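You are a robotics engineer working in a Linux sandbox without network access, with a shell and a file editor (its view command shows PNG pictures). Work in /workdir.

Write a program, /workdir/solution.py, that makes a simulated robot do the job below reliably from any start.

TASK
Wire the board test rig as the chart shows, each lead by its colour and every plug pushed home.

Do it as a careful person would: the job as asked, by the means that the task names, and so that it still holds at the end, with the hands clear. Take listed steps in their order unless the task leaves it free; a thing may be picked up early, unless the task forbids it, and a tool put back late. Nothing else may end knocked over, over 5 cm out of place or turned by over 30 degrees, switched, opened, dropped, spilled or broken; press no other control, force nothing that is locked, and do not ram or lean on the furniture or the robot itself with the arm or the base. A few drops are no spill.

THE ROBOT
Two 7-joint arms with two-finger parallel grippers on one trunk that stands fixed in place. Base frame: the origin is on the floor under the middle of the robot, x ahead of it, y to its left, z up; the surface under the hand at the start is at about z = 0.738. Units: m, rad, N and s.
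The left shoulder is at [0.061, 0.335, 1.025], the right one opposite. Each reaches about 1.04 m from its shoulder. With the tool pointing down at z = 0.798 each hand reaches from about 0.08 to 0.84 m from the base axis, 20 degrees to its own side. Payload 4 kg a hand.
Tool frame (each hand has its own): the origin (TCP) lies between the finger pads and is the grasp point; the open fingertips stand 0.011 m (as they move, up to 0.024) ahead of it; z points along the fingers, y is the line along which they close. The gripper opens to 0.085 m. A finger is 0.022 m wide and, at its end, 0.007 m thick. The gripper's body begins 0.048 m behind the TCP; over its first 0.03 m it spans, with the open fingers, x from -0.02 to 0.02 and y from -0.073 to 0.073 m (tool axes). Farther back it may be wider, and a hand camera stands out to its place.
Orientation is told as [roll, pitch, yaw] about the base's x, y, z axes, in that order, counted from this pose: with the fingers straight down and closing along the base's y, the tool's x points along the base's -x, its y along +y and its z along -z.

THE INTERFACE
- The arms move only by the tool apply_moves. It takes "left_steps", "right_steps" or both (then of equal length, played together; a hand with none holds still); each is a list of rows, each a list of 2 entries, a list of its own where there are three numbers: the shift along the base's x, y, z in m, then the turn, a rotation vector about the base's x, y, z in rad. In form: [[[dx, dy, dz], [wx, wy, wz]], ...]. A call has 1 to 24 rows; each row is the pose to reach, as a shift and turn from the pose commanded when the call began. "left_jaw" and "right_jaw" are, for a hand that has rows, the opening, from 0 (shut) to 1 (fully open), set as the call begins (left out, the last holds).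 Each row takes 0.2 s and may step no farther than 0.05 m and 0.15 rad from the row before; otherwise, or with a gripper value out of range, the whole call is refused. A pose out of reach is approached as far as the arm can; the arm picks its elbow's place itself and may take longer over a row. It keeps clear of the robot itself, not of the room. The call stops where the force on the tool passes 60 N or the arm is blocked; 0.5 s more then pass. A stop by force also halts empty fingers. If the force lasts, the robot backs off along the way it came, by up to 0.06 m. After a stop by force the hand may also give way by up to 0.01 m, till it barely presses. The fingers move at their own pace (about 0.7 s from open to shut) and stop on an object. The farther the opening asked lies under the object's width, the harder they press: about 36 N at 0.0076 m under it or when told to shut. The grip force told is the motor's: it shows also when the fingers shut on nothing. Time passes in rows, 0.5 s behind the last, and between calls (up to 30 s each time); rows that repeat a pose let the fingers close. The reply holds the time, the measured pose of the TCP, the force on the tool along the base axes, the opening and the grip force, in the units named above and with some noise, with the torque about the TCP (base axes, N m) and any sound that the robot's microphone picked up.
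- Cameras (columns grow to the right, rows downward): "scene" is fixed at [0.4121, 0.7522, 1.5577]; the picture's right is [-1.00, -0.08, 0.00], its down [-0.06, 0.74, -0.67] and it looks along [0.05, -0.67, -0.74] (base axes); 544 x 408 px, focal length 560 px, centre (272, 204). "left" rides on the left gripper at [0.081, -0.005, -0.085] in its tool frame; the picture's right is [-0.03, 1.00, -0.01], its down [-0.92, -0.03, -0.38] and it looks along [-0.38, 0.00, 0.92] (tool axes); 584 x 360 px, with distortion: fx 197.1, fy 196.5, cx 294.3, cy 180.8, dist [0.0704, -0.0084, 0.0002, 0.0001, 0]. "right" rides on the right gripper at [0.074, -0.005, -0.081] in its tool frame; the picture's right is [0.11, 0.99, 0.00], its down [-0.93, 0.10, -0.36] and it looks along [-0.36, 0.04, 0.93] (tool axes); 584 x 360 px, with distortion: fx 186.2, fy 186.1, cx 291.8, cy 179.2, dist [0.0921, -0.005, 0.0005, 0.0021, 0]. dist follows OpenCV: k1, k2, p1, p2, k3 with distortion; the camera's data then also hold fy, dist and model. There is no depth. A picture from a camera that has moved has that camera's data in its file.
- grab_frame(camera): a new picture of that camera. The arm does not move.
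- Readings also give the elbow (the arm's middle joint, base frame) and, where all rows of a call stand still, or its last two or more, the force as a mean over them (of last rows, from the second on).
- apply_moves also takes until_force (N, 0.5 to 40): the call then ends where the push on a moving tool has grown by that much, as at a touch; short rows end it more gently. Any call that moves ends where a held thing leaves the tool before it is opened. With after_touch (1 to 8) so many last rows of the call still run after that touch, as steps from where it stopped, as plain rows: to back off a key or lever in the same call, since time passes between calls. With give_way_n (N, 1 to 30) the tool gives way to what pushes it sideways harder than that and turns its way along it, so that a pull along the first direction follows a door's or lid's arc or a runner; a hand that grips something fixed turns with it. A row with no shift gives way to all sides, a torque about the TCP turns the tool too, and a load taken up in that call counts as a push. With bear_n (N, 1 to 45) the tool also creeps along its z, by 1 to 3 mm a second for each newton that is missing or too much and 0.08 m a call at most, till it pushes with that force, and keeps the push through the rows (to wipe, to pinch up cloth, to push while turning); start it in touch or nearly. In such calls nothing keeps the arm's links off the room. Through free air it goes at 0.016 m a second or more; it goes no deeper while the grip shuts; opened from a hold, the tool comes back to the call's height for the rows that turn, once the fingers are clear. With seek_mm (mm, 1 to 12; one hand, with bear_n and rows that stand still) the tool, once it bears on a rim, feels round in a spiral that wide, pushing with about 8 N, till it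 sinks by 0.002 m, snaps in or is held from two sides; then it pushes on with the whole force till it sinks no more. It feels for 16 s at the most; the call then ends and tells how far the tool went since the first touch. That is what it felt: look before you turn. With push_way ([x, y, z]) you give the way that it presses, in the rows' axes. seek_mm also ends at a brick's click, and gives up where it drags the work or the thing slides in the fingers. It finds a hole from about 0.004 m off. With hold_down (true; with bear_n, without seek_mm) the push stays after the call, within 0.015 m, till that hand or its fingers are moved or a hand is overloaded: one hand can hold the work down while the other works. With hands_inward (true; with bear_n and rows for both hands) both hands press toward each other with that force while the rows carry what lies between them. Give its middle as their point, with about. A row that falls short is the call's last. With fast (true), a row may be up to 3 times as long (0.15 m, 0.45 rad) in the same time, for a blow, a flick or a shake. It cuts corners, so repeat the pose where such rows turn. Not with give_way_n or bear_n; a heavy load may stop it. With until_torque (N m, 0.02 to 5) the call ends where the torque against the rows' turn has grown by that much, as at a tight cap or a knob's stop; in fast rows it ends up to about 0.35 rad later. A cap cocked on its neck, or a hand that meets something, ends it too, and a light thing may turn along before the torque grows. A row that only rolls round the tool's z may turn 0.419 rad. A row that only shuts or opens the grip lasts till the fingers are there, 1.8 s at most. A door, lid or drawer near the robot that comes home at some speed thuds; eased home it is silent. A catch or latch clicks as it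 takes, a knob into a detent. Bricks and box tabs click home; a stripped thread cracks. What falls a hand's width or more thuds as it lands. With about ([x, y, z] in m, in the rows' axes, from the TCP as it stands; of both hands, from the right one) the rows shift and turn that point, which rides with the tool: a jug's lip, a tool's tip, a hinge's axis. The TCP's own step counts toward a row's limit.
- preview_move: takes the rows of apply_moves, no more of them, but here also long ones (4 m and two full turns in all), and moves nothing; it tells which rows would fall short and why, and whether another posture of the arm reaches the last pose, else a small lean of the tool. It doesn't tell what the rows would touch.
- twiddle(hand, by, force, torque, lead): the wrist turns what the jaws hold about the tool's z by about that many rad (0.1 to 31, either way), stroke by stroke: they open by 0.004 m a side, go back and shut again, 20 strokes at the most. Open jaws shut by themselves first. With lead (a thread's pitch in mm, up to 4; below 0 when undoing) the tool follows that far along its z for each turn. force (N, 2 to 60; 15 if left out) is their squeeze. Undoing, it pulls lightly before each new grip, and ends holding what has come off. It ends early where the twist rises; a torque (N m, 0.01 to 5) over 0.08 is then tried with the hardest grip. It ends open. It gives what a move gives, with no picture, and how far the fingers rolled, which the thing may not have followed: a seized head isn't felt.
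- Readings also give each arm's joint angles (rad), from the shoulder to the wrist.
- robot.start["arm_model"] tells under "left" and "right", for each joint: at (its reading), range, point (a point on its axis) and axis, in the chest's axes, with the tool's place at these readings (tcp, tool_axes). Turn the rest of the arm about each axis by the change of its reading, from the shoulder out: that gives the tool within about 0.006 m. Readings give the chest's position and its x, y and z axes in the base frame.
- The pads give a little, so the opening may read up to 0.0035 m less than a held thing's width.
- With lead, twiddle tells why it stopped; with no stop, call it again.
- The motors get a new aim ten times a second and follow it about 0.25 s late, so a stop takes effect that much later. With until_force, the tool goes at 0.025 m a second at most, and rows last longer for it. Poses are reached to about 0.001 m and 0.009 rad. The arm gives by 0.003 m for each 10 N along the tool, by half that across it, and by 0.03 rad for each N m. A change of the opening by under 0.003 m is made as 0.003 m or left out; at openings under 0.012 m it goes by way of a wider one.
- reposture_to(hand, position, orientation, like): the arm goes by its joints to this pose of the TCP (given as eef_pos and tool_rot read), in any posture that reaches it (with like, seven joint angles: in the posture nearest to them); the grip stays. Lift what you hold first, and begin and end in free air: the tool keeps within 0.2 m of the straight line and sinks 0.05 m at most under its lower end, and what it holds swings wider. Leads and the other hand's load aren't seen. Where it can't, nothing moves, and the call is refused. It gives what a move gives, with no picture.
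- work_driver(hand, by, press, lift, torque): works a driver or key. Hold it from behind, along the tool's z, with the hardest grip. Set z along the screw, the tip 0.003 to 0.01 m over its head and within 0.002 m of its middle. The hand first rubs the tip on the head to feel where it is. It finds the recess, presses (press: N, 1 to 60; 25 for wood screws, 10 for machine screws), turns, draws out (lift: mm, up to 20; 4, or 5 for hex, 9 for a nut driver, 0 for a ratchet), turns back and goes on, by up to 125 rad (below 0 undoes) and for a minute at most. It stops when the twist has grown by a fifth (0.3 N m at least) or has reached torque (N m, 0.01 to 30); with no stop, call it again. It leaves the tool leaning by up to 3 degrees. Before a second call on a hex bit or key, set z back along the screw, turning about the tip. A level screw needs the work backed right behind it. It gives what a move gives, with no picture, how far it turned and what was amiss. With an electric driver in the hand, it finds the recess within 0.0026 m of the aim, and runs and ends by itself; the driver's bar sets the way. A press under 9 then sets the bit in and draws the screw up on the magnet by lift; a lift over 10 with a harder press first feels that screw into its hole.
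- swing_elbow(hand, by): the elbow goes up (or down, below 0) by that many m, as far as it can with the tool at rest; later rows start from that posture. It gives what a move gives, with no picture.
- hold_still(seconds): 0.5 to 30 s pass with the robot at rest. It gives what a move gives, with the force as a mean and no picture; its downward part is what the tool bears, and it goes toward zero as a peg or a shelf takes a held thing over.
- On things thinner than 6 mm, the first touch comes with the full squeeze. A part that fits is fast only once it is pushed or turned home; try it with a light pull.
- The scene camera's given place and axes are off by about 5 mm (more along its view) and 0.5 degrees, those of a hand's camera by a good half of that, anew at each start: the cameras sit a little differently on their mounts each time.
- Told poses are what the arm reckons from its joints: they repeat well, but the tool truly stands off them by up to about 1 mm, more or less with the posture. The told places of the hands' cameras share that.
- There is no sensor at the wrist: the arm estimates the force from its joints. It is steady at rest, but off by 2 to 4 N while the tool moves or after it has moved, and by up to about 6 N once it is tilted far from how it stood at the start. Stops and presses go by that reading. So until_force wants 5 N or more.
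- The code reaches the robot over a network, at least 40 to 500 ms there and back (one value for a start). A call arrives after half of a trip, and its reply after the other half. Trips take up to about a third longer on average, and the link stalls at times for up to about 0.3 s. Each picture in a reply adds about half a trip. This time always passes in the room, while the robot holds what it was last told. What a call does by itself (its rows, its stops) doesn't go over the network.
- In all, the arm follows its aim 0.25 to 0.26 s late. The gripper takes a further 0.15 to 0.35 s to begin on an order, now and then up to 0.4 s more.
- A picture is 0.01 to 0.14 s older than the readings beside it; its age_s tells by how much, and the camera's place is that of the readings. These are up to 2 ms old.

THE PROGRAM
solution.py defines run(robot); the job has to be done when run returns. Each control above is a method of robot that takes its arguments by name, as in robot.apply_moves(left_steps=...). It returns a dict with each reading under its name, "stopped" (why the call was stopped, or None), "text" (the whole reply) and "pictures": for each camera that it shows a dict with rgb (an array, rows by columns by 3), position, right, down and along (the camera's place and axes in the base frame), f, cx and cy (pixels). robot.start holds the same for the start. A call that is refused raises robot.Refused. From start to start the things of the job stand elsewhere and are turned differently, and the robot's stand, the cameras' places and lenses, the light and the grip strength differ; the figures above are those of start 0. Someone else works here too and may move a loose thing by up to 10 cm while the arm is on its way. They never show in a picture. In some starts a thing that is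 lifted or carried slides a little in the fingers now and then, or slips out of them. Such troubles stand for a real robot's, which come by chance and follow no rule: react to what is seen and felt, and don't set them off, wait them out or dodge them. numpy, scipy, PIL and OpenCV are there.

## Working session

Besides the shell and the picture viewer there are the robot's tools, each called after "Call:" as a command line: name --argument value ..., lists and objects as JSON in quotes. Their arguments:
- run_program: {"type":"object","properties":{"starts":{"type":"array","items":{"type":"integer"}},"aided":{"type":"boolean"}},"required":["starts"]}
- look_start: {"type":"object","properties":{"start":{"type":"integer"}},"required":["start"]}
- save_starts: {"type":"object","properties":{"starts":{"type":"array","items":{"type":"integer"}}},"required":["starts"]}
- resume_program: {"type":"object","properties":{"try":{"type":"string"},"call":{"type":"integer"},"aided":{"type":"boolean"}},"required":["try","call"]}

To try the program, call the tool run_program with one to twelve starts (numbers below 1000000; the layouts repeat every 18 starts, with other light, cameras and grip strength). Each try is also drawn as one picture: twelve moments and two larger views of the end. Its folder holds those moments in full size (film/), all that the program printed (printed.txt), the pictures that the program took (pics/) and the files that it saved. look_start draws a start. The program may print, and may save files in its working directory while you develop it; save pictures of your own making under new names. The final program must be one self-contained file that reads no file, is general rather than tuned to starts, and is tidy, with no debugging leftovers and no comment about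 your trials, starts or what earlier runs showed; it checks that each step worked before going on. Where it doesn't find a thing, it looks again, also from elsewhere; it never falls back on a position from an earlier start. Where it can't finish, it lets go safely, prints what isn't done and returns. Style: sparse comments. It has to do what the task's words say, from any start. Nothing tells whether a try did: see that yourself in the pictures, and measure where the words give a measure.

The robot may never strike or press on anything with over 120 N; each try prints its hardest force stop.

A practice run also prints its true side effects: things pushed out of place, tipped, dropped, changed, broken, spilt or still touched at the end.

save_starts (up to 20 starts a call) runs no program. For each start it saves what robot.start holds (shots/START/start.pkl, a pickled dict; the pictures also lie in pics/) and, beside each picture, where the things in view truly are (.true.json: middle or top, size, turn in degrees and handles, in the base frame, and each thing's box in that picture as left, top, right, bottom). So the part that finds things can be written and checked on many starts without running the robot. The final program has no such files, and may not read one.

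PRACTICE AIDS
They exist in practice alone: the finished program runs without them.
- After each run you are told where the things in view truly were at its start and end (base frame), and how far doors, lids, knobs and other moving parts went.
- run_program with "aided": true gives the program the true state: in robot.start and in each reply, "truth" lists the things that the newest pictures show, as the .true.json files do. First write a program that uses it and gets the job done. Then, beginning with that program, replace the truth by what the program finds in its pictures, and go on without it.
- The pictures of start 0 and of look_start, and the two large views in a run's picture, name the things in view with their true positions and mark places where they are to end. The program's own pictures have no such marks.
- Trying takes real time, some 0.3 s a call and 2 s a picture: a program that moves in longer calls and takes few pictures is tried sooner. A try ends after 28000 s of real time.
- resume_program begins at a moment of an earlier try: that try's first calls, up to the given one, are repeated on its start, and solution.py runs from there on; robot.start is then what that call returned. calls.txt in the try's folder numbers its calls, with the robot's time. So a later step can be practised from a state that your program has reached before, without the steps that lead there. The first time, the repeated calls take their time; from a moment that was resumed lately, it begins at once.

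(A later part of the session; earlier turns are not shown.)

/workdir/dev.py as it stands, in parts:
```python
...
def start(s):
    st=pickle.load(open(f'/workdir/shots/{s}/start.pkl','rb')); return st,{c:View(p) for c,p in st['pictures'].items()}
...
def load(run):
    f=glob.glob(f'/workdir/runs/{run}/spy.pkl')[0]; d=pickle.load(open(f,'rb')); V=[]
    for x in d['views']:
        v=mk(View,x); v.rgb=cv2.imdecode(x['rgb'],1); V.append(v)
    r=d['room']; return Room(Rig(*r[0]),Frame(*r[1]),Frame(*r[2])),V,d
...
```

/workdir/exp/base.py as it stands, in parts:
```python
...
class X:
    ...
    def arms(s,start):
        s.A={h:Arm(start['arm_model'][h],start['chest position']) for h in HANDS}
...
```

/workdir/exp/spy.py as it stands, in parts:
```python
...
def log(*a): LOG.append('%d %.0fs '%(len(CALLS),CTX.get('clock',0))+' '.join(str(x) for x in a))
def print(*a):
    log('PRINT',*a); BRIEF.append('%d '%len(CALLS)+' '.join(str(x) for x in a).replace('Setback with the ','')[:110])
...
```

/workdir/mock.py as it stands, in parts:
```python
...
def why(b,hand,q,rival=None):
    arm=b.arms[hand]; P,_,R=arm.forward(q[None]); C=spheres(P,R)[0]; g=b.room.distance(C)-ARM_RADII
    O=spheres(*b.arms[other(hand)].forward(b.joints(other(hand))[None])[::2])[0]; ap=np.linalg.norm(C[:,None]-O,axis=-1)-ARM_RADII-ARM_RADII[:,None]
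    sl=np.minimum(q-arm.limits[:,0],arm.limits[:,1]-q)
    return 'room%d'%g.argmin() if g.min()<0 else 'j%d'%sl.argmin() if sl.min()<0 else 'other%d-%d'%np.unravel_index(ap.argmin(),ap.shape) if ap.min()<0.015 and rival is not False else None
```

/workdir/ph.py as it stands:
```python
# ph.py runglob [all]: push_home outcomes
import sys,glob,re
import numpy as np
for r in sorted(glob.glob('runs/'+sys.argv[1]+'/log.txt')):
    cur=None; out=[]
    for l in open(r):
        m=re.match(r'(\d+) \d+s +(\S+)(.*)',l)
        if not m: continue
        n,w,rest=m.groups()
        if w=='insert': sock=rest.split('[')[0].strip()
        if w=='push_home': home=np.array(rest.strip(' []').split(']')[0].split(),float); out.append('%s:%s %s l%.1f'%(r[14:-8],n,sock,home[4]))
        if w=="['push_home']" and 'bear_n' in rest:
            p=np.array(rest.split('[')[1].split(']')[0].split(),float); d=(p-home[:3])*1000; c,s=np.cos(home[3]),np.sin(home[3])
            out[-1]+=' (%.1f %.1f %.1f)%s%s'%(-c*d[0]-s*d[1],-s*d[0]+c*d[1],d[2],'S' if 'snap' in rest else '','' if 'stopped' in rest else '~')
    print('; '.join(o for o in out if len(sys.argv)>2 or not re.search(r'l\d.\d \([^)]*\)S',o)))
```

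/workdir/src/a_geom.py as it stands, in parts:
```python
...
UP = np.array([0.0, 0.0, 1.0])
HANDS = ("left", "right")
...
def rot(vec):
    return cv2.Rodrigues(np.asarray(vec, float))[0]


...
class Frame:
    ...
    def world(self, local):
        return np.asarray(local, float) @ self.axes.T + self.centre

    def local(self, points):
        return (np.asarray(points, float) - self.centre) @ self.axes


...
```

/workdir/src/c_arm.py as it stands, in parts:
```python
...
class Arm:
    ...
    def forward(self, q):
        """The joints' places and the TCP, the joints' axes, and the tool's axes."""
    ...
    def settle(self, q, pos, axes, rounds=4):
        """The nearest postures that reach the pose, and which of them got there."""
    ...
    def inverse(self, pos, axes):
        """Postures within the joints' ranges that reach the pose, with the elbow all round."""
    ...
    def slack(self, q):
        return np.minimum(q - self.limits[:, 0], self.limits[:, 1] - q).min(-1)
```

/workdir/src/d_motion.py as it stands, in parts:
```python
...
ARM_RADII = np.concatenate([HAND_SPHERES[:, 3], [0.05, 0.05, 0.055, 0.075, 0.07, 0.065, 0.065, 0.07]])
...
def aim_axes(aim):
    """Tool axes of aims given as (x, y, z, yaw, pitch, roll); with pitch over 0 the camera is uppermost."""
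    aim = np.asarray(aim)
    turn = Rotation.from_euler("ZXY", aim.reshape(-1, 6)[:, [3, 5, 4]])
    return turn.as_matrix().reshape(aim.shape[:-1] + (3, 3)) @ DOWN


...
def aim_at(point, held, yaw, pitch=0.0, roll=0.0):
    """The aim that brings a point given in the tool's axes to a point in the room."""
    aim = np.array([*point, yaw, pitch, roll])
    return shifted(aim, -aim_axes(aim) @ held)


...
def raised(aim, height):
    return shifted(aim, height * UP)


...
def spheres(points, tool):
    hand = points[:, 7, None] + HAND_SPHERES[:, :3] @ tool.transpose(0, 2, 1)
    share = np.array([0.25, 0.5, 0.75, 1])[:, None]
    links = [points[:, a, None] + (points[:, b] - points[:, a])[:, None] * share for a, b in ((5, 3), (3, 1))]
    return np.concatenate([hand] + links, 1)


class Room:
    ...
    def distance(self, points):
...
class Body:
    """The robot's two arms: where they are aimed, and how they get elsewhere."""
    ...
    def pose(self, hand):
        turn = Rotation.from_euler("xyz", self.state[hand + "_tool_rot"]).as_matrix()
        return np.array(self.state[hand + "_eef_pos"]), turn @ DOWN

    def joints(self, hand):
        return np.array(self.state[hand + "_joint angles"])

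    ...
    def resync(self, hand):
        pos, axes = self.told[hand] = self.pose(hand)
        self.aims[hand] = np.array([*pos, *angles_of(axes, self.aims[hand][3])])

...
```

```bash
cd /workdir && cat ev.py; for s in 0 2 3 9 11 16; do echo "== $s"; grep -a "PRINT\|pop\|MOVED\|left the tool" runs/026_start$s/log.txt | sed 's/PRINT Setback with the//' | cut -c1-130; done
```

```text
# ev.py runglob : compact event list
import sys,glob,re
SH=[("doesn't hold it","badhold"),("came down on","landed"),("second plug doesn't","NO2"),("isn't where it seemed","refit"),("finds no clear way on","noway"),("held thing left","DROP"),("no arm can get","noarm"),("didn't go into","NOSEAT"),("no plug lies","NO1"),("no place to pass","nopass")]
for r in sorted(glob.glob('runs/'+sys.argv[1]+'/log.txt')):
    out=[];last=''
    for l in open(r):
        m=re.match(r'(\d+) \d+s +(\S+)(.*)',l)
        if not m: continue
        n,w,rest=m.groups()
        if w=='PRINT':
            s=[b for a,b in SH if a in rest]; c=re.search(r'the (\w+) lead',rest)
            e='%s/%s@%s'%(c.group(1)[:3]+c.group(1)[-1] if c else '',s[0] if s else rest[-70:],last)
        elif w.startswith('['):
            e=' '.join(k for k in ('snap','pop','thud') if re.search('heard:.*'+k,rest))
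            if e=='snap': e='+'+sock
            if not e: continue
        elif w=='rig':
            if 'MOVED' not in rest and 'None' not in rest: continue
            e='rig'+rest.split('{')[0].replace('MOVED','').strip()
        elif w=='Traceback': e='TRACEBACK'
        else:
            last=w
            if w=='insert': sock=rest.split('[')[0].strip().replace(' ','')
            if w not in('unplug','take_cord','free_lead'): continue
            e=w
        if out and out[-1][1]==e: out[-1][2]+=1
        else: out.append([n,e,1])
    print(r[5:-8]+':',' '.join('%s:%s%s'%(n,e,'*%d'%k if k>1 else '') for n,e,k in out),'\n')
== 0
53 132s  white lead: the right hand didn't get there: stopped in row 2 (right hand): the arm was blocked (upper arm on something o
147 405s  white lead: the right hand didn't get there: stopped in row 2 (right hand): the arm was blocked (upper arm on something 
196 562s  white lead: the plug didn't go into JIG USB.
258 727s  green lead: the right hand didn't get there: out of reach.
420 1152s  white lead: the left hand doesn't hold it as it should.
454 1230s  red lead: the rig can't be gripped.
472 1271s  white lead: the left hand doesn't hold it as it should.
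562 1493s  red lead: the rig can't be gripped.
== 2
81 202s  white lead: the right hand doesn't hold it as it should.
336 867s  red lead: the plug didn't go into REGULATOR +.
== 3
119 300s  white lead: the plug didn't go into JIG USB.
285 694s  black lead: no arm can get there.
301 722s  black lead: no arm can get there.
317 750s  black lead: no arm can get there.
333 778s  black lead: no arm can get there.
349 809s  black lead: no arm can get there.
365 836s  black lead: no arm can get there.
381 863s  black lead: no arm can get there.
397 891s  black lead: no arm can get there.
417 952s  white lead: no plug lies free.
527 1228s   ['unplug'] right [0.5584 0.0994 0.8636] F [0.2 1.1 0.5] w 0.0066  heard: pop
539 1271s  white lead: its second plug had to be laid out anew.
636 1502s PRINT Not done: the black lead isn't in BAT -.
== 9
48 116s   rig [-19.6  33.4] 12.0 MOVED 
62 142s  grey lead: the rig can't be gripped.
148 365s  grey lead: the rig can't be gripped.
171 415s   rig [-2.6  3.2] 0.5 MOVED 
182 435s  grey lead: the rig can't be gripped.
270 647s  grey lead: the rig can't be gripped.
309 758s  red lead: the plug didn't go into AMMETER IN.
347 844s  grey lead: the rig can't be gripped.
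381 914s  grey lead: the rig can't be gripped.
602 1473s   rig [-7.1  6.5] -1.0 MOVED 
    if name in SNAP: STACK.append('after_'+name); CTX['Body'].look('scene'); STACK.pop()
== 11
57 133s  white lead: the right hand didn't get there: out of reach.
95 209s  yellow lead: the rig can't be gripped.
132 285s  yellow lead: the rig can't be gripped.
232 523s  blue lead: the right arm finds no clear way on.
253 558s  blue lead: the right arm finds no clear way on.
357 806s  grey lead: the left hand doesn't hold it as it should.
372 839s  white lead: the right arm finds no clear way on.
460 1048s  yellow lead: the rig can't be gripped.
547 1254s  yellow lead: the rig can't be gripped.
580 1312s  yellow lead: the rig can't be gripped.
613 1372s  yellow lead: the rig can't be gripped.
631 1403s  grey lead: the left hand doesn't hold it as it should.
665 1468s  yellow lead: the rig can't be gripped.
    if name in SNAP: STACK.append('after_'+name); CTX['Body'].look('scene'); STACK.pop()
== 16
51 101s  grey lead: no arm can get there.
77 157s  grey lead: no arm can get there.
105 221s  grey lead: no arm can get there.
113 235s   rig [-2.7  2.1] 1.0 MOVED {'DC OUT': 0.92, 'DC IN': 0.94, 'REGULATOR +': 0.93, 'REGULATOR -': 0.94, 'AMMETER IN': 0.89,
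242 544s  yellow lead: no arm can get there.
268 601s  grey lead: no arm can get there.
293 659s  grey lead: no arm can get there.
353 808s   ['finish_lead'] left [0.6269 0.0754 0.9472] F [-1.9 -0.1  0.4] w 0.0216  heard: pop, thud
354 808s  red lead: a plug was heard coming out.
372 852s   ['unplug'] right [ 0.665  -0.0151  0.8664] F [-1.3  1.1 -2.8] w 0.0096  heard: pop
381 886s  red lead: its second plug had to be laid out anew.
409 948s  red lead: the right hand didn't get there: out of reach.
432 1001s   ['unplug'] right [ 0.6654 -0.0154  0.8662] F [-1.7 -0.8 -1.5] w 0.01  heard: pop
441 1037s  red lead: its second plug had to be laid out anew.
484 1135s  yellow lead: the left arm finds no clear way on.
510 1192s  yellow lead: no arm can get there.
594 1390s  yellow lead: no arm can get there.
621 1448s  yellow lead: no arm can get there.
    if name in SNAP: STACK.append('after_'+name); CTX['Body'].look('scene'); STACK.pop()
    if name in SNAP: STACK.append('after_'+name); CTX['Body'].look('scene'); STACK.pop()
```

```bash
cd /workdir && cat > lg.sh <<'E'
# lg.sh run start n1 n2 [width]
awk -v a=$3 -v b=$4 '$1>=a && $1<=b' runs/$1_start$2/log.txt | sed "s/  */ /g; s/\['\([a-z_]*\)'\]/\1/; s/\[ /[/g; s/stopped in row/stop/; s/(.* hand)//" | cut -c1-${5:-170}
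E
bash lg.sh 026 9 30 62; echo; bash lg.sh 026 0 425 454; echo; bash lg.sh 026 11 66 95; cat mv.py | head -30
```

```text
33 75s begin_lead
33 75s look_around
37 85s take 
39 97s pick left grey/barrel10 [0.6344 0.1578 0.7408] hd120 s0.93 0.024 
42 103s pick left [0.6267 0.171 0.7598] F [-0.4 2.3 3.1] w 0.0095 
43 105s pick left [0.6258 0.1622 0.8262] F [1.6 -8.9 -5.9] w 0.0101 
43 105s pull [0.5716 0.1991 0.9444 5.0602 -0.1333 0. ] [0.4615 0.2549 1.1727 4.7124 -0.4 0. ]
44 108s pull left [0.5958 0.1787 0.8776] F [0. 0. -2.4] w 0.0095 stop 3 : the force on the tool changed by as much as was asked; the commanded pose now lies on the row's 
45 110s pull left [0.5943 0.1794 0.8781] F [1. -1. -4.] w 0.0095 stop 1 : the force on the tool changed by as much as was asked; the commanded pose now lies on the row's 
45 110s free_lead [0.6267 0.1712 0.7602 5.2341 0. 0. ] 
48 116s rig [-19.6 33.4] 12.0 MOVED 
51 123s free_lead right [0.6086 0.0815 0.7778] F [4.8 -0.2 0.5] w 0.084 
62 142s PRINT Setback with the grey lead: the rig can't be gripped.
62 142s clear_hands

426 1162s check_rig
428 1166s rig [0.4 -0.4] 0.0 {'DC OUT': 0.59, 'DC IN': 0.55, 'REGULATOR +': 0.94, 'REGULATOR -': 0.95, 'AMMETER IN': 0.93, 'AMMETER OUT': 0.3, 'FLASHER USB': 0.96, 'JIG U
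428 1166s begin_lead
428 1166s look_around
432 1175s take 
434 1188s pick left red/banana10 [0.4623 0.3337 0.7431] hd68 s0.93 0.0236 
437 1194s pick left [0.4678 0.3482 0.7624] F [0.8 2.4 0.7] w 0.0095 
438 1195s pull [0.5184 0.3307 0.9452 4.4562 -0.2667 0. ] [0.619 0.2959 1.1702 4.7124 -0.8 0. ]
439 1200s pull left [0.5057 0.3303 0.9194] F [0.5 -0.2 -2.5] w 0.0095 stop 4 : the force on the tool changed by as much as was asked; the commanded pose now lies on the r
440 1202s pull left [0.5085 0.3294 0.9256] F [-1.6 -1.5 -2.8] w 0.0095 stop 1 : the force on the tool changed by as much as was asked; the commanded pose now lies on the 
440 1202s free_lead [0.4681 0.348 0.7627 4.328 0. 0. ] 
443 1208s rig [0.6 -0.3] 0.0 
446 1216s free_lead right [0.6109 0.1488 0.7807] F [3.4 0.8 0.2] w 0.0841 
454 1230s PRINT Setback with the red lead: the rig can't be gripped.
454 1230s clear_hands

67 152s check_rig
69 155s rig [0.1 0.3] 0.0 {'DC OUT': 0.96, 'DC IN': 0.97, 'REGULATOR +': 0.96, 'REGULATOR -': 0.0, 'AMMETER IN': 0.0, 'AMMETER OUT': 0.0, 'FLASHER USB': 0.64, 'JIG USB': 
69 155s begin_lead
69 155s look_around
73 166s take 
75 176s pick left yellow/banana10 [0.4742 0.3871 0.7374] hd95 s0.93 0.0236 
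78 181s pick left [0.4732 0.4029 0.7569] F [-1.1 -0.4 -1. ] w 0.0097 
79 183s pull [0.5222 0.5131 0.9859 4.5797 0.7 0. ] [0.5052 0.3383 1.1722 4.7124 0. 0. ]
80 185s pull left [0.5018 0.3587 0.855 ] F [0.2 -2. -0.8] w 0.0097 stop 1 : the force on the tool changed by as much as was asked; the commanded pose now lies on the row'
81 186s pull left [0.5018 0.3589 0.8559] F [0.2 -2.4 -1.2] w 0.0097 stop 1 : the force on the tool changed by as much as was asked; the commanded pose now lies on the row
81 186s free_lead [0.4727 0.4026 0.757 4.8079 0. 0. ] 
84 191s rig [0.9 -0.3] 0.0 
87 197s free_lead right [0.5663 0.1712 0.7744] F [5.7 -0.3 -0.6] w 0.084 
95 209s PRINT Setback with the yellow lead: the rig can't be gripped.
95 209s clear_hands
# mv.py run cols scale start:n[,n..] ... : pictures taken at or just before call n
from dev import *
ims=[]
for a in sys.argv[4:]:
    s,ns=a.split(':'); room,V,d=load(sys.argv[1]+'_start'+s)
    for n in ns.split(','):
        if n[0]=='s': v=min([v for v in V if v.camera=='scene'],key=lambda v:abs(v.n-int(n[1:])))
        else: v=[v for v in V if v.n<=int(n) and v.camera!='scene'][-1]
        im=pic(v,float(sys.argv[3])); cv2.putText(im,s,(3,28),0,0.5,(0,255,255)); ims.append(im)
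grid(ims,int(sys.argv[2]))
```

```bash
cd /workdir && cat cl.py; python3 cl.py 026_start11 78 89; python3 cl.py 026_start0 437 441;  python3 cl.py 026_start9 42 46; python3 - <<'E'
import pickle
d=pickle.load(open('/workdir/runs/026_start11/spy.pkl','rb'))
print(d['calls'][79][2]['stopped'])
E
python3 mv.py 026 3 0.75 11:84,s95 0:443,s454 9:48,s62
```

```text
# cl.py run n1 n2 : calls
from dev import *
room,V,d=load(sys.argv[1])
for i in range(int(sys.argv[2])-1,int(sys.argv[3])):
    n,kw,r,st=d['calls'][i]
    if 'clock' in r:
        h='left' if 'left_steps' in kw or kw.get('hand')=='left' else 'right'
        print(i+1,*st,n[:3],h[0],len(kw.get(h+'_steps',[])),np.round(r[h+'_eef_pos'],3).tolist(),np.round(r[h+'_tool_rot'],2).tolist(),r[h+'_wrist_force'],r[h+'_width'],r.get('heard') or '')
78 pick app l 1 [0.473, 0.403, 0.757] [0.0, -0.0, -1.48] [-1.1, -0.4, -1.0] 0.0097 
79 pick app l 9 [0.501, 0.354, 0.85] [0.01, 0.7, -1.7] [0.9, 1.6, 0.8] 0.0097 
80 pull app l 6 [0.502, 0.359, 0.855] [0.0, 0.69, -1.71] [0.2, -2.0, -0.8] 0.0097 
81 pull app l 6 [0.502, 0.359, 0.856] [0.0, 0.69, -1.7] [0.2, -2.4, -1.2] 0.0097 
82 free_lead app l 5 [0.502, 0.368, 0.852] [-0.0, 0.01, -1.7] [-1.6, -3.6, -4.8] 0.0097 
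83 free_lead app r 11 [0.564, 0.172, 0.874] [0.0, -0.3, 1.21] [1.4, -0.9, -0.6] 0.0851 
85 free_lead app r 4 [0.566, 0.172, 0.804] [0.0, -0.31, 1.21] [2.7, -0.2, -0.2] 0.0851 
86 free_lead app r 1 [0.566, 0.172, 0.774] [0.0, -0.31, 1.21] [2.1, 1.4, -0.8] 0.0851 
87 free_lead app r 1 [0.566, 0.171, 0.774] [-0.0, -0.31, 1.21] [5.7, -0.3, -0.6] 0.084 
88 free_lead app r 1 [0.566, 0.171, 0.774] [-0.01, -0.3, 1.2] [2.8, 0.7, -1.5] 0.0851 
89 free_lead app r 5 [0.565, 0.172, 0.874] [0.0, -0.31, 1.2] [1.3, 1.6, 0.3] 0.0851 
437 pick app l 1 [0.468, 0.348, 0.762] [0.0, 0.0, -1.95] [0.8, 2.4, 0.7] 0.0095 
438 pick app l 4 [0.468, 0.348, 0.832] [0.0, 0.0, -1.95] [0.1, 1.7, -0.8] 0.0095 
439 pull app l 4 [0.506, 0.33, 0.919] [-0.0, -0.21, -1.85] [0.5, -0.2, -2.5] 0.0095 
440 pull app l 1 [0.508, 0.329, 0.926] [-0.0, -0.24, -1.85] [-1.6, -1.5, -2.8] 0.0095 
441 free_lead app l 6 [0.468, 0.35, 0.834] [0.0, 0.01, -1.96] [0.3, 2.3, 0.8] 0.0095 
42 pick app l 1 [0.627, 0.171, 0.76] [-0.0, 0.0, -1.05] [-0.4, 2.3, 3.1] 0.0095 
43 pick app l 3 [0.626, 0.162, 0.826] [-0.01, -0.0, -1.06] [1.6, -8.9, -5.9] 0.0101 
44 pull app l 4 [0.596, 0.179, 0.878] [-0.01, -0.06, -1.14] [0.0, 0.0, -2.4] 0.0095 
45 pull app l 2 [0.594, 0.179, 0.878] [-0.01, -0.06, -1.15] [1.0, -1.0, -4.0] 0.0095 
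46 free_lead app l 3 [0.628, 0.173, 0.833] [0.0, -0.0, -1.05] [1.5, 1.2, 2.0] 0.0095 
stopped in row 1 (left hand): the force on the tool changed by as much as was asked; the commanded pose now lies on the row's line, as far along as the tool got
```

View /workdir/tmp/a.png

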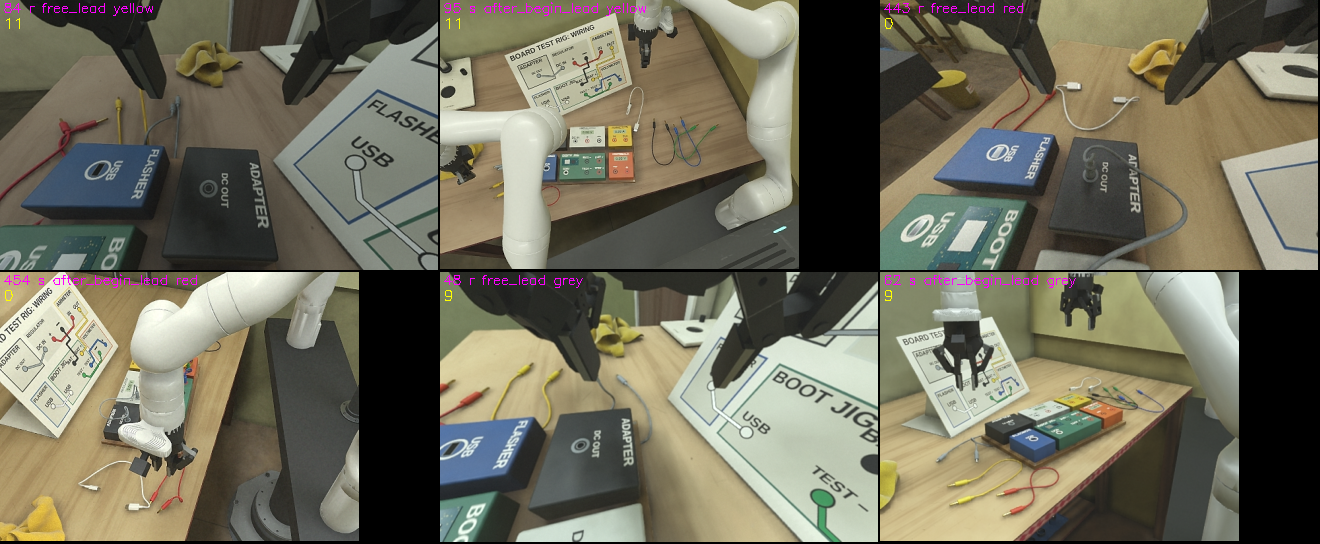

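```bash
cd /workdir && grep -ah "free_lead'\] right" runs/026*/log.txt | sed 's/.* F//; s/  */ /g' | tr '\n' ' '; cat > rp.py <<'E'
# replay helper: at(run,n) -> Body in the state after call n
from mock import *
import collections
def at(run,n):
    room,V,d=load(run); k=int(run.split('start')[1]); b=Body(None,start(k%18)[0])
    log=open(f'runs/{run}/log.txt').read()
    for name,kw,r,st in d['calls'][:n]:
        if 'clock' in r:
            b.state=r
            for h in HANDS: b.resync(h)
    b.room=room; room.filled=dict([v for v in V if v.n<=n][-1].filled); b.mounts=d['mounts']; return b,V,d
def whys(b,hand,paths,q0=None,rival=None):
    C=collections.Counter()
    for p in paths:
        p=np.array([b.aims[hand],*p] if q0 is None else p); q=(b.joints(hand) if q0 is None else q0)[None]; w=None
        for k,(a,c) in enumerate(zip(p,p[1:])):
            for aim in np.linspace(a,c,16):
                q,ok=b.arms[hand].settle(q,aim[None,:3],aim_axes(aim[None])); w=why(b,hand,q[0],rival) or (None if ok[0] else 'reach')
                if w: break
            if w: break
        C[k,w]+=1
    return dict(C)
def whyat(b,hand,aim): return dict(collections.Counter(why(b,hand,q) for q in b.arms[hand].inverse(aim[:3],aim_axes(aim))))
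E
cat > t.py <<'E'
from rp import *
for run,ns in (('026_start16',(46,237)),):
  for n in ns:
    b,V,d=at(run,n); rig=b.room.rig; print(n,d['calls'][n-1][3],np.round(list(b.aims.values()),2).tolist())
    for pitch in (0.3,0.5,0.8):
      for sign,turn in ((-1,.5*np.pi),(1,1.5*np.pi)):
        g=aim_at(rig.world([0.059,0.157,-0.02]),0.012*UP,rig.yaw+turn,sign*pitch); print('  ',sign*pitch,whyat(b,'right',raised(g,.1)),whyat(b,'right',raised(g,.05)))
E
echo; bash lg.sh 026 16 38 51 150; python3 t.py
```

```text
 [3.4 0.8 0.2] w 0.0841   [1.1 1.2 0.2] w 0.0841   [ 5.7 -0.3 -0.6] w 0.084   [ 5.7 -0.8 -0.1] w 0.084   [ 4.5 0.6 -1.5] w 0.084   [ 4.4 0.6 -0.5] w 0.084   [ 3.9 -0.2 -2.6] w 0.084   [ 6.5 -0.5 -1.8] w 0.084   [ 6.2 -1.2 0.5] w 0.084   [ 4.8 -0.2 0.5] w 0.084   [1.2 0. 0.2] w 0.084   [ 4.5 0.8 -0.5] w 0.084   [ 2.3 1.2 -1.1] w 0.084   [ 2.5 -2. 0.2] w 0.084   [1.9 1.4 3.8] w 0.084  
39 82s pick left grey/barrel10 [0.5944 0.3662 0.7522] hd91 s0.92 0.024 
42 88s pick left [0.5944 0.3816 0.7716] F [1.8 -0.8 1. ] w 0.01 
43 91s pull [0.5439 0.5388 1.0005 4.9103 0.7 0. ] [0.4645 0.3365 1.1866 4.7124 0. 0. ]
44 92s pull left [0.5816 0.3518 0.8412] F [1.3 0.9 0.8] w 0.0096 stop 1 : the force on the tool changed by as much as was asked; the commanded pose no
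45 94s pull left [0.5795 0.363 0.8498] F [0. -0.7 0.2] w 0.0096 stop 1 : the force on the tool changed by as much as was asked; the commanded pose now
45 94s free_lead [0.5941 0.3817 0.7716 4.7306 0. 0. ] 
51 101s PRINT Setback with the grey lead: no arm can get there.
51 101s clear_hands
46 ['free_lead'] [[0.58, 0.36, 0.84, 4.91, -0.0, -0.0], [0.68, -0.2, 0.98, -4.48, 0.09, 0.0]]
   -0.3 {} {}
   0.3 {} {}
   -0.5 {} {None: 56}
   0.5 {} {None: 56}
   -0.8 {None: 56} {None: 56}
   0.8 {None: 56} {None: 56}
237 ['free_lead'] [[0.43, 0.29, 0.82, 5.16, 0.01, -0.01], [0.71, -0.26, 0.98, -4.48, 0.09, -0.01]]
   -0.3 {} {}
   0.3 {} {}
   -0.5 {} {None: 56}
   0.5 {} {None: 56}
   -0.8 {None: 56} {None: 56}
   0.8 {None: 56} {None: 56}
```

```bash
cd /workdir && bash lg.sh 026 0 37 56 260 | grep -v PRINT; python3 cl.py 026_start0 51 53; bash lg.sh 026 0 147 147 300 | head -1; cat > t.py <<'E'
from rp import *
for n in (53,147):
    b,V,d=at('026_start0',n); q=b.joints('right'); P,_,R=b.arms['right'].forward(q[None]); C=spheres(P,R)[0]
    print(q,b.state['right_elbow'],b.room.bench.local(C[16:]).round(3).tolist(),(b.room.distance(C)-ARM_RADII)[16:].round(3))
print(b.room.bench.centre,np.degrees(b.room.bench.yaw))
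# all elbow places in bench frame that were reached w/o block
import glob
for r in sorted(glob.glob('runs/02[356]*')):
    room,V,d=load(r[5:]); E=np.array([c[2]['right_elbow'] for c in d['calls'] if 'clock' in c[2]]); L=room.bench.local(E); i=L[:,1].argmin()
    print(r[5:],L[i].round(3),'blocked' if 'blocked' in open(r+'/log.txt').read() else '',end='; ')
E
python3 t.py
```

```text
38 86s pick right white/wide8 [0.5768 -0.3527 0.7463] hd58 s0.85 0.0225 
41 92s pick right [0.5842 -0.3402 0.7627] F [-0.9 1.8 0.9] w 0.0092 
42 94s pull [0.5525 -0.3248 0.946 3.2939 -0.1333 0. ] [0.4885 -0.2937 1.1724 1.5708 -0.4 0. ]
44 110s hand_over FLASHER USB [0.0299 0.0266 0.035 ] [0.6909 0.3251 0.7383]
49 123s hand_over left [0.5016 -0.1007 1.2161] F [1.2 4.9 0.2] w 0.0167 
52 132s hand_over right [0.4576 -0.2088 1.1856] F [-1.8 -2. 3.1] w 0.0301 the right upper arm leant on something, up to 76 N stop 2 : the arm was blocked (upper arm on something outside); the commanded pose is now the measured one
53 132s lay_aside
56 142s put_down 0.4
51 hand_over app r 5 [0.456, -0.217, 1.194] [-1.32, -0.95, 2.34] [-2.4, -0.1, 1.9] 0.0301 
52 hand_over app r 13 [0.458, -0.209, 1.186] [-1.26, -0.92, 2.29] [-1.8, -2.0, 3.1] 0.0301 
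147 405s PRINT Setback with the white lead: the right hand didn't get there: stop 2 : the arm was blocked (upper arm on something outside); the commanded pose is now the measured one.
[-1.698  0.272 -1.372  2.196 -1.374  1.08  -0.298] [0.0359, -0.4349, 1.4321] [[0.005, 0.116, 0.552], [-0.057, 0.108, 0.599], [-0.12, 0.1, 0.646], [-0.182, 0.092, 0.694], [-0.183, 0.119, 0.592], [-0.185, 0.146, 0.49], [-0.186, 0.172, 0.388], [-0.188, 0.199, 0.287]] [ 0.036  0.028  0.015 -0.013  0.019  0.052  0.09   0.121]
[-1.703  0.274 -1.368  2.199 -1.374  1.087 -0.3  ] [0.0352, -0.4359, 1.4319] [[0.004, 0.114, 0.551], [-0.058, 0.107, 0.598], [-0.12, 0.099, 0.646], [-0.182, 0.091, 0.693], [-0.184, 0.118, 0.592], [-0.185, 0.145, 0.49], [-0.186, 0.172, 0.388], [-0.188, 0.199, 0.287]] [ 0.034  0.027  0.014 -0.014  0.018  0.051  0.09   0.121]
[ 0.1928 -0.5657  0.7383] -13.0
023_start0 [0.126 0.118 0.559] ; 023_start1 [0.146 0.123 0.586] ; 023_start10 [0.275 0.175 0.648] ; 023_start11 [-0.207  0.15   0.703] ; 023_start3 [-0.172  0.173  0.699] ; 023_start9 [-0.204  0.155  0.7  ] ; 025_start0 [0.1   0.152 0.594] ; 025_start11 [0.061 0.147 0.642] ; 025_start16 [-0.025  0.152  0.444] ; 025_start2 [-0.065  0.208  0.587] ; 025_start3 [-0.273  0.135  0.694] ; 025_start9 [0.13  0.125 0.583] ; 026_start0 [-0.183  0.091  0.693] blocked; 026_start11 [0.025 0.137 0.659] ; 026_start16 [-0.024  0.135  0.423] ; 026_start2 [-0.07   0.093  0.505] ; 026_start3 [-0.393  0.079  0.646] ; 026_start9 [0.131 0.107 0.575] blocked; 
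```

```bash
cd /workdir && grep -a -B1 blocked runs/026_start9/log.txt | sed 's/  */ /g' | cut -c1-250; cat > t.py <<'E'
from rp import *
# compare predicted and real posture for every plain move
for run in ('026_start0','026_start11','026_start16'):
  b,V,d=at(run,40); last=None
  for i,(name,kw,r,st) in enumerate(d['calls']):
    if 'clock' not in r: continue
    if name=='apply_moves' and last is not None:
        h='left' if 'left_steps' in kw else 'right'; b.state=last; p,R=b.pose(h); q=b.joints(h)[None]; arm=b.arms[h]; sl=9; q3=9;q1=9;q5=9
        for dd,w in kw[h+'_steps']: q,ok=arm.settle(q,p+dd,rot(w)@R); sl=min(sl,arm.slack(q)[0]); q3=min(q3,q[0,3]); q1=min(q1,abs(q[0,1])); q5=min(q5,abs(q[0,5]))
        e=np.linalg.norm(arm.forward(q)[0][0,3]-r[h+'_elbow']); 
        if e>0.025 and not (r['stopped'] and 'force' in r['stopped']) or (run[-1]=='0' and i+1 in(45,51,52)): print(run[-2:],i+1,st[0] if st else '',h[0],'err %.3f slack %.2f q1 %.2f q3 %.2f q5 %.2f'%(e,sl,q1,q3,q5),b.room.bench.local(np.array([arm.forward(q)[0][0,3],r[h+'_elbow']]))[:,1].round(3),'tcp err %.3f'%np.linalg.norm(p+dd-r[h+'_eef_pos']))
    last=r
E
python3 t.py
```

```text
578 1423s ['push_home'] left [ 0.5104 -0.0948 0.8199] F [ 0.8 -0.6 2.9] w 0.0101 {'bear_n': 28, 'seek_mm': 4} the left tool went since the first touch: [0.0003, -0.0007, -0.0117] heard: snap stopped in row 4 (left hand): it sank and bears again, or i
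580 1427s ['begin_lead'] left [ 0.4954 -0.0869 0.8287] F [ 0.6 -1.9 -3.1] w 0.0224 stopped in row 5 (left hand): the arm was blocked; the commanded pose is now the measured one
t0 19  r err 0.048 slack 0.10 q1 0.20 q3 1.94 q5 0.50 [0.412 0.443] tcp err 0.001
t0 45 hand_over r err 0.002 slack 0.33 q1 0.05 q3 1.28 q5 1.18 [0.206 0.206] tcp err 0.000
t0 51 hand_over r err 0.001 slack 0.30 q1 0.06 q3 2.21 q5 1.26 [0.195 0.194] tcp err 0.000
t0 52 hand_over r err 0.281 slack 0.22 q1 0.06 q3 2.24 q5 1.14 [0.272 0.092] tcp err 0.364
t0 146 hand_over r err 0.273 slack 0.22 q1 0.06 q3 2.24 q5 1.10 [0.256 0.091] tcp err 0.363
t0 160 check_rig l err 0.070 slack 0.44 q1 0.21 q3 1.08 q5 0.52 [0.686 0.633] tcp err 0.001
t0 183 hand_over r err 0.034 slack 0.25 q1 0.00 q3 1.05 q5 0.85 [0.154 0.186] tcp err 0.001
t0 206 check_rig l err 0.046 slack 0.29 q1 0.16 q3 1.52 q5 0.28 [0.773 0.733] tcp err 0.001
t0 259 lay_aside r err 0.026 slack 0.21 q1 0.47 q3 2.30 q5 1.30 [0.179 0.153] tcp err 0.000
t0 268 clear_hands l err 0.030 slack 0.14 q1 0.62 q3 1.05 q5 0.69 [0.978 1.006] tcp err 0.001
t0 480 check_rig l err 0.038 slack 0.41 q1 0.19 q3 1.88 q5 0.52 [0.783 0.759] tcp err 0.001
11 9  l err 0.032 slack 0.44 q1 0.37 q3 1.38 q5 0.84 [0.865 0.848] tcp err 0.001
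11 13  l err 0.032 slack 0.37 q1 0.26 q3 1.76 q5 0.33 [0.75  0.727] tcp err 0.001
11 58 lay_aside r err 0.028 slack 0.22 q1 0.44 q3 2.30 q5 1.27 [0.318 0.292] tcp err 0.000
11 70 look_around l err 0.251 slack 0.09 q1 0.03 q3 1.16 q5 0.38 [1.013 0.781] tcp err 0.001
11 170 finish_lead r err 0.034 slack 0.22 q1 0.39 q3 1.90 q5 1.03 [0.514 0.54 ] tcp err 0.000
11 638 check_rig l err 0.063 slack 0.14 q1 0.01 q3 1.47 q5 0.39 [0.872 0.911] tcp err 0.000
16 348 insert l err 0.035 slack 0.50 q1 0.43 q3 0.57 q5 0.61 [0.822 0.845] tcp err 0.000
16 360 check_rig l err 0.093 slack 0.42 q1 0.26 q3 0.79 q5 0.71 [0.808 0.774] tcp err 0.001
16 419 check_rig l err 0.106 slack 0.56 q1 0.18 q3 1.44 q5 0.71 [0.8   0.759] tcp err 0.001
16 491 check_rig l err 0.047 slack 0.37 q1 0.01 q3 1.70 q5 0.74 [0.8   0.784] tcp err 0.001
```

```bash
cd /workdir && cat > t.py <<'E'
from rp import *
def gap(b,qr=None):
    C=[spheres(*b.arms[h].forward((qr if h=='right' and qr is not None else b.joints(h))[None])[::2])[0] for h in HANDS]
    A=np.linalg.norm(C[0][:,None]-C[1],axis=-1)-ARM_RADII-ARM_RADII[:,None]; A[:9,:9]=A[12:16,:9]=A[:9,12:16]=A[12:16,12:16]=9
    return round(A.min(),3),[int(x) for x in np.unravel_index(A.argmin(),A.shape)]
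b,V,d=at('026_start0',51); print(gap(b),b.joints('right'),b.joints('left')); kw=d['calls'][51][1]; p,R=b.pose('right'); q=b.joints('right')[None]
for dd,w in kw['right_steps'][:6]: q,ok=b.arms['right'].settle(q,p+dd,rot(w)@R); print(gap(b,q[0]),q.round(2),b.arms['right'].forward(q)[0][0,[3,5]].round(2).tolist())
for run in ('026_start0','026_start11','026_start16','026_start9','026_start2','026_start3'):
  b,V,d=at(run,40); o=[]
  for i,(name,kw,r,st) in enumerate(d['calls']):
    if 'clock' in r: b.state=r; o.append((*gap(b),i+1))
  o.sort(); u={}
  for g in o: u.setdefault(g[2]//15,g)
  print(run,list(u.values())[:5])
E
python3 t.py; python3 cl.py 026_start9 577 582
```

```text
(np.float64(0.206), [9, 1]) [-0.194  0.056  0.391  2.234 -1.485  1.482 -0.251] [ 1.293  0.356  0.85   1.159 -0.443  1.136  0.056]
(np.float64(0.206), [9, 1]) [[-0.19  0.06  0.39  2.24 -1.49  1.48 -0.25]] [[0.08, -0.34, 1.44], [0.28, -0.47, 1.24]]
(np.float64(0.221), [9, 15]) [[-0.2  -0.07  0.4   2.28 -1.37  1.36 -0.38]] [[0.03, -0.33, 1.44], [0.25, -0.46, 1.26]]
(np.float64(0.23), [9, 15]) [[-0.21 -0.19  0.39  2.3  -1.24  1.25 -0.56]] [[-0.02, -0.32, 1.44], [0.21, -0.45, 1.27]]
(np.float64(0.24), [9, 15]) [[-0.24 -0.3   0.35  2.31 -1.08  1.17 -0.75]] [[-0.06, -0.31, 1.43], [0.19, -0.44, 1.29]]
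(np.float64(0.251), [9, 15]) [[-0.28 -0.38  0.29  2.3  -0.91  1.14 -0.95]] [[-0.09, -0.29, 1.42], [0.17, -0.43, 1.31]]
(np.float64(0.262), [9, 15]) [[-0.34 -0.45  0.22  2.28 -0.76  1.16 -1.13]] [[-0.11, -0.28, 1.4], [0.16, -0.42, 1.32]]
026_start0 [(np.float64(0.076), [4, 11], 55), (np.float64(0.077), [4, 11], 149), (np.float64(0.096), [19, 19], 166), (np.float64(0.119), [2, 9], 180), (np.float64(0.12), [2, 9], 524)]
026_start11 [(np.float64(0.055), [11, 19], 266), (np.float64(0.062), [19, 19], 295), (np.float64(0.073), [19, 17], 89), (np.float64(0.082), [11, 20], 427), (np.float64(0.092), [11, 19], 220)]
026_start16 [(np.float64(0.062), [11, 19], 84), (np.float64(0.085), [11, 19], 112), (np.float64(0.103), [19, 19], 43), (np.float64(0.112), [11, 19], 58), (np.float64(0.12), [2, 9], 161)]
026_start9 [(np.float64(0.013), [9, 15], 53), (np.float64(0.021), [20, 11], 69), (np.float64(0.043), [9, 15], 375), (np.float64(0.045), [9, 15], 369), (np.float64(0.055), [20, 11], 155)]
026_start2 [(np.float64(0.119), [2, 9], 50), (np.float64(0.119), [9, 3], 79), (np.float64(0.12), [2, 9], 325), (np.float64(0.12), [2, 9], 472), (np.float64(0.12), [9, 3], 105)]
026_start3 [(np.float64(0.058), [19, 19], 520), (np.float64(0.075), [19, 19], 440), (np.float64(0.097), [11, 15], 30), (np.float64(0.099), [19, 19], 485), (np.float64(0.108), [10, 1], 100)]
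577 insert app l 3 [0.509, -0.094, 0.84] [0.0, -0.0, 2.13] [0.3, 2.0, 1.9] 0.0101 
578 push_home app l 4 [0.51, -0.095, 0.82] [-0.01, -0.02, 2.13] [0.8, -0.6, 2.9] 0.0101 snap
579 begin_lead app l 1 [0.51, -0.095, 0.819] [-0.01, -0.02, 2.13] [0.0, -1.3, 1.8] 0.0224 
580 begin_lead app l 5 [0.495, -0.087, 0.829] [0.05, -0.14, 2.12] [0.6, -1.9, -3.1] 0.0224 
582 finish_lead app l 14 [0.62, 0.241, 1.01] [-0.0, -0.0, 2.13] [-0.8, 2.5, 1.8] 0.0224 
```

```bash
cd /workdir && grep -ah "out of reach\|fell short" runs/026*/log.txt | grep -v PRINT | sed 's/  */ /g' | cut -c1-260; cat > t.py <<'E'
from rp import *
for run,n in (('026_start0',258),('026_start11',57),('026_start16',409),('026_start9',580),('026_start9',579),('026_start11',70),('026_start11',68)):
    b,V,d=at(run,n); 
    c=[c for c in d['calls'][:n] if 'clock' in c[2]][-1]; h='left' if 'left_steps' in c[1] else 'right'; print(run[-2:],n,c[3],h,b.joints(h))
import glob
for r in sorted(glob.glob('runs/026*')):
    room,V,d=load(r[5:]); Q=np.array([c[2][h+'_joint angles'] for c in d['calls'] if 'clock' in c[2] for h in HANDS]); print(np.abs(Q).max(0))
E
python3 t.py; bash lg.sh 026 9 578 602 200 | cut -c1-200; python3 mv.py 026 3 0.8 9:576,s581,602
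```

```text
257 727s ['hand_over'] right [ 0.1697 -0.3168 1.0073] F [ 0.2 1.4 -0.1] w 0.0304 right hand out of reach, approached as far as the arm can: row 12 (row 12: the arm would meet the robot's body; short by 0.01 m and 0.052 rad)
56 133s ['hand_over'] right [ 0.1762 -0.3126 1.0129] F [ 2.6 0.3 -0.6] w 0.0299 right hand out of reach, approached as far as the arm can: row 12 (row 12: the arm would meet the robot's body; short by 0.021 m and 0.087 rad)
408 948s ['hand_over'] right [ 0.1702 -0.3181 1.0162] F [-0.5 1.5 -3.1] w 0.0304 right hand out of reach, approached as far as the arm can: row 15 (row 15: the arm would meet the robot's body; short by 0.011 m and 0.035 rad)
58 138s ['begin_lead'] right [0.6846 0.1352 0.9221] F [-0.2 0.3 0.3] w 0.0217 right hand out of reach, approached as far as the arm can: row 5 (row 5: joint 4 at its end (1 is at the shoulder); short by 0.023 m and 0.0 rad)
270 661s ['begin_lead'] left [ 0.6666 -0.0289 0.9218] F [-0.5 0. 0.4] w 0.0217 left hand out of reach, approached as far as the arm can: row 5 (row 5: joint 4 at its end (1 is at the shoulder); short by 0.023 m and 0.0 rad) the right upper arm leant on somethi
t0 258 ['hand_over'] right [-0.129 -0.503 -0.054  2.32  -0.072  1.304 -1.468]
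11 57 ['hand_over'] right [-0.588 -0.522 -0.222  2.299 -0.201  1.353 -1.131]
16 409 ['hand_over'] right [-0.396 -0.518 -0.171  2.288 -0.124  1.354 -1.312]
t9 580 ['begin_lead'] left [ 0.613  1.044 -0.379  0.922  0.305  1.375  0.099]
t9 579 ['begin_lead'] left [ 0.599  0.991 -0.382  1.068  0.363  1.161  0.045]
11 70 ['look_around'] left [-2.744 -0.913 -1.913  1.145 -0.972  1.698 -0.846]
11 68 ['check_rig'] left [-0.518 -0.094 -0.942  2.445 -0.536  0.379  0.733]
[2.606 1.452 2.288 2.32  2.773 1.866 2.866]
[2.77  1.6   2.719 2.513 2.143 1.897 2.848]
[2.78  1.311 2.688 2.396 1.957 1.862 2.503]
[1.52  1.299 1.285 2.293 2.22  1.838 2.962]
[2.812 1.297 2.697 2.302 2.712 1.995 2.724]
[1.623 1.211 1.361 2.512 1.876 1.89  2.869]
578 1423s push_home left [0.5104 -0.0948 0.8199] F [0.8 -0.6 2.9] w 0.0101 {'bear_n': 28, 'seek_mm': 4} the left tool went since the first touch: [0.0003, -0.0007, -0.0117] heard: snap stop 4 : it san
580 1427s begin_lead left [0.4954 -0.0869 0.8287] F [0.6 -1.9 -3.1] w 0.0224 stop 5 : the arm was blocked; the commanded pose is now the measured one
581 1427s finish_lead
584 1435s take 
587 1441s pick right black/banana10 [0.5113 -0.3108 0.7406] hd-72 s0.92 0.0236 [0.509 -0.0945 0.7858]
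590 1447s pick right [0.516 -0.3256 0.7606] F [1.1 0.1 0.5] w 0.0095 
592 1451s hand_over BAT - [-0.0629 -0.0495 0.11 ]
597 1464s hand_over left [0.4568 -0.1114 1.0091] F [-0.1 -0.4 2.3] w 0.0101 
600 1470s insert BAT - [-0.0629 -0.0495 0.11 ]
602 1473s rig [-7.1 6.5] -1.0 MOVED 
```

View /workdir/tmp/a.png

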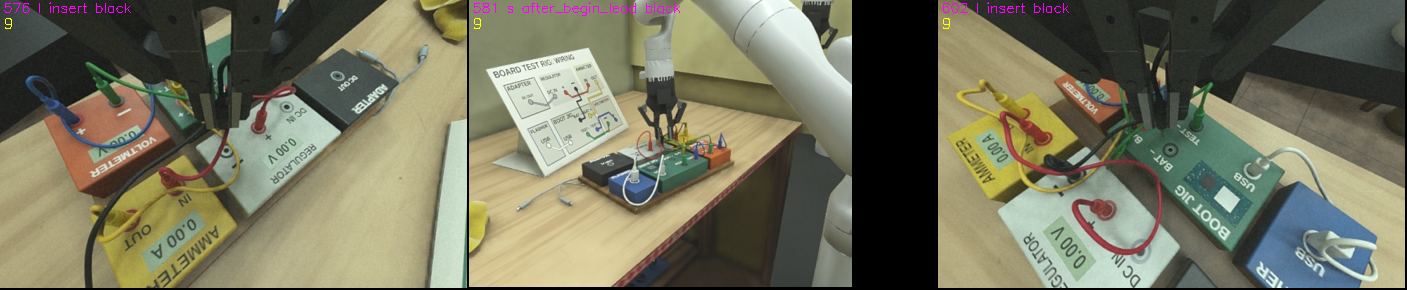

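```bash
cd /workdir && grep -aH "leant" runs/026*/log.txt | sed 's/  */ /g; s/.*start\([0-9]*\).log.txt:\([0-9]*\).*\(the [a-z]* [a-z ]*leant.\{25\}\).*/\1 \2 \3/'; cat > t.py <<'E'
from rp import *
def gap(b,ql=None):
    C=[spheres(*b.arms[h].forward((ql if h=='left' and ql is not None else b.joints(h))[None])[::2])[0] for h in HANDS]
    A=np.linalg.norm(C[0][:,None]-C[1],axis=-1)-ARM_RADII-ARM_RADII[:,None]
    return round(float(A.min()),3),[int(x) for x in np.unravel_index(A.argmin(),A.shape)]
for run,n in (('026_start9',579),('026_start3',269)):
  b,V,d=at(run,n); print(gap(b),b.state['right_elbow'],b.aims['right'].round(2),b.state['left_elbow']); kw=d['calls'][n][1]; p,R=b.pose('left'); q=b.joints('left')[None]
  for dd,w in kw['left_steps']: q,ok=b.arms['left'].settle(q,p+dd,rot(w)@R); print(gap(b,q[0]),end=' ')
  r=d['calls'][n][2]; print('\n',r['right_elbow'],r['right_eef_pos'],r['right_wrist_force'],r['left_wrist_torque'],r['clock']-b.state['clock'])
E
python3 t.py; python3 mv.py 026 2 1.2 9:s581 3:s271
```

```text
0 52 the right upper arm leant on something, up to 76 N
0 146 the right upper arm leant on something, up to 75 N
3 263 the right upper arm leant on something, up to 35 N
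3 264 the right upper arm leant on something, up to 26 N
3 265 the right upper arm leant on something, up to 23 N
3 267 the right upper arm leant on something, up to 18 N
3 268 the right upper arm leant on something, up to 20 N
3 269 the right upper arm leant on something, up to 12 N
3 270 the right upper arm leant on something, up to 14 N
3 272 the right upper arm leant on something, up to 11 N
3 273 the right upper arm leant on something, up to 15 N
3 274 the right upper arm leant on something, up to 13 N
runs/026_start3/log.txt:275 671s ['finish_lead'] right [ 0.161 -0.32 1.0153] F [-1.1 0.9 -1.6] w 0.0203 the right upper arm leant on something, up to 8 N
runs/026_start3/log.txt:276 676s ['finish_lead'] right [ 0.554 -0.3339 1.1134] F [ 0.3 -1.4 1.5] w 0.0203 the right upper arm leant on something, up to 7 N
(0.343, [11, 5]) [-0.0969, -0.2451, 1.406] [ 0.16 -0.4   1.01 -4.71 -0.    0.  ] [0.3532, 0.1371, 1.2569]
(0.347, [11, 5]) (0.345, [13, 5]) (0.342, [13, 5]) (0.341, [13, 5]) (0.341, [4, 5]) 
 [-0.0969, -0.2451, 1.406] [0.1605, -0.4002, 1.0061] [2.1, -0.1, 0.4] [-0.51, -0.16, 0.15] 2.0
(0.355, [19, 15]) [-0.1419, -0.3761, 1.391] [ 0.16 -0.32  1.02 -4.72 -0.   -0.  ] [0.3931, 0.114, 1.164]
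(0.358, [19, 15]) (0.362, [19, 15]) (0.368, [19, 15]) (0.378, [19, 15]) (0.389, [19, 15]) 
 [-0.1419, -0.3761, 1.391] [0.1609, -0.3201, 1.0152] [-1.0, 1.0, -1.6] [0.07, -0.16, -0.06] 2.0
```

View /workdir/tmp/a.png

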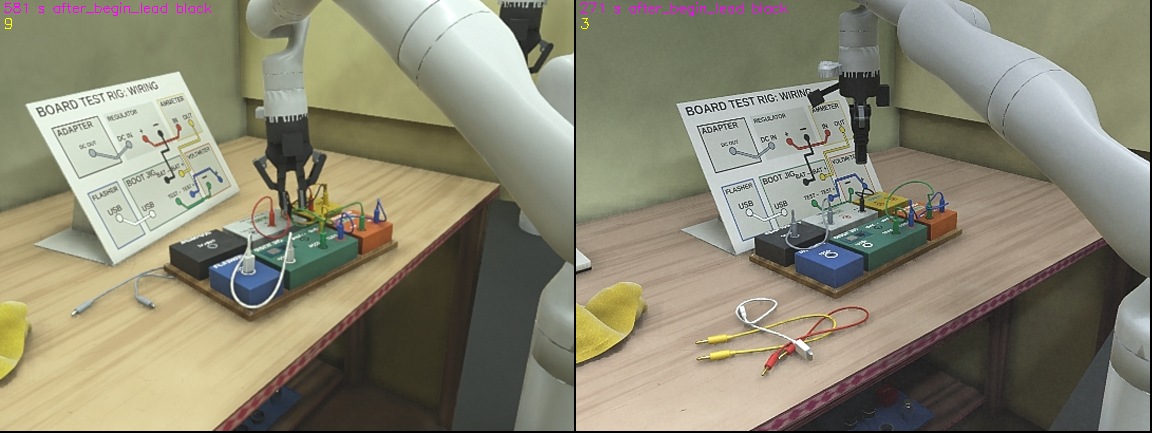

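```bash
cd /workdir
python3 ev.py '026*' | tr ' ' '\n' | grep -a "start\|noway\|badhold\|NO1\|unplug" | tr '\n' ' '; echo; python3 ph.py '026*' | cut -c1-200
```

```text
026_start0: 420:whie/badhold@pick 472:whie/badhold@pick 026_start11: 232:blue/noway@hand_over*2 357:grey/badhold@pick 372:whie/noway@pick 631:grey/badhold@pick 026_start16: 368:unplug 427:unplug 484:yelw/noway@pick 026_start2: 81:whie/badhold@hand_over 026_start3: 283:unplug 285:blak/noarm@unplug 299:unplug 301:blak/noarm@unplug 315:unplug 317:blak/noarm@unplug 331:unplug 333:blak/noarm@unplug 347:unplug 349:blak/noarm@unplug 363:unplug 365:blak/noarm@unplug 379:unplug 381:blak/noarm@unplug 395:unplug 397:blak/noarm@unplug 417:whie/NO1@pull 521:unplug 026_start9: 
0:188 JIG USB l0.0 (-3.7 -0.0 4.1)~ (-6.3 -0.2 0.5)~ (-7.8 0.9 1.1)~; 0:378 AMMETER OUT l0.0 (4.6 0.3 10.1) (5.4 0.2 4.4)~ (2.5 0.4 -10.3)S
11:285 TEST + l0.0 (-0.8 0.4 5.3)~ (-0.9 0.3 -5.5)S~

2:56 FLASHER USB l0.0 (0.1 0.1 3.5)~ (0.9 0.2 -3.0)S~; 2:113 JIG USB l0.0 (-1.9 -1.0 3.1)~ (-0.3 -0.6 -3.0)S~; 2:333 REGULATOR + l0.0 (-6.0 6.1 -9.0)
3:111 JIG USB l0.0 (4.5 0.7 4.8)~ (7.6 0.3 1.9)~ (10.8 0.2 1.5)~; 3:507 JIG USB l0.0 (2.7 -0.1 2.2)~ (2.6 0.3 -2.1)S~; 3:532 JIG USB l0.0 (1.1 -0.6 3.3)~ (1.4 -0.1 -1.0)S~; 3:570 FLASHER USB l0.0 (0.6
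9:302 AMMETER IN l0.0 (0.1 0.5 3.8) (1.2 0.8 -3.0)~ (0.4 0.8 -3.2)~; 9:605 BAT - l0.0 (0.9 -1.4 19.8)~ (5.8 -1.4 12.9)~
```

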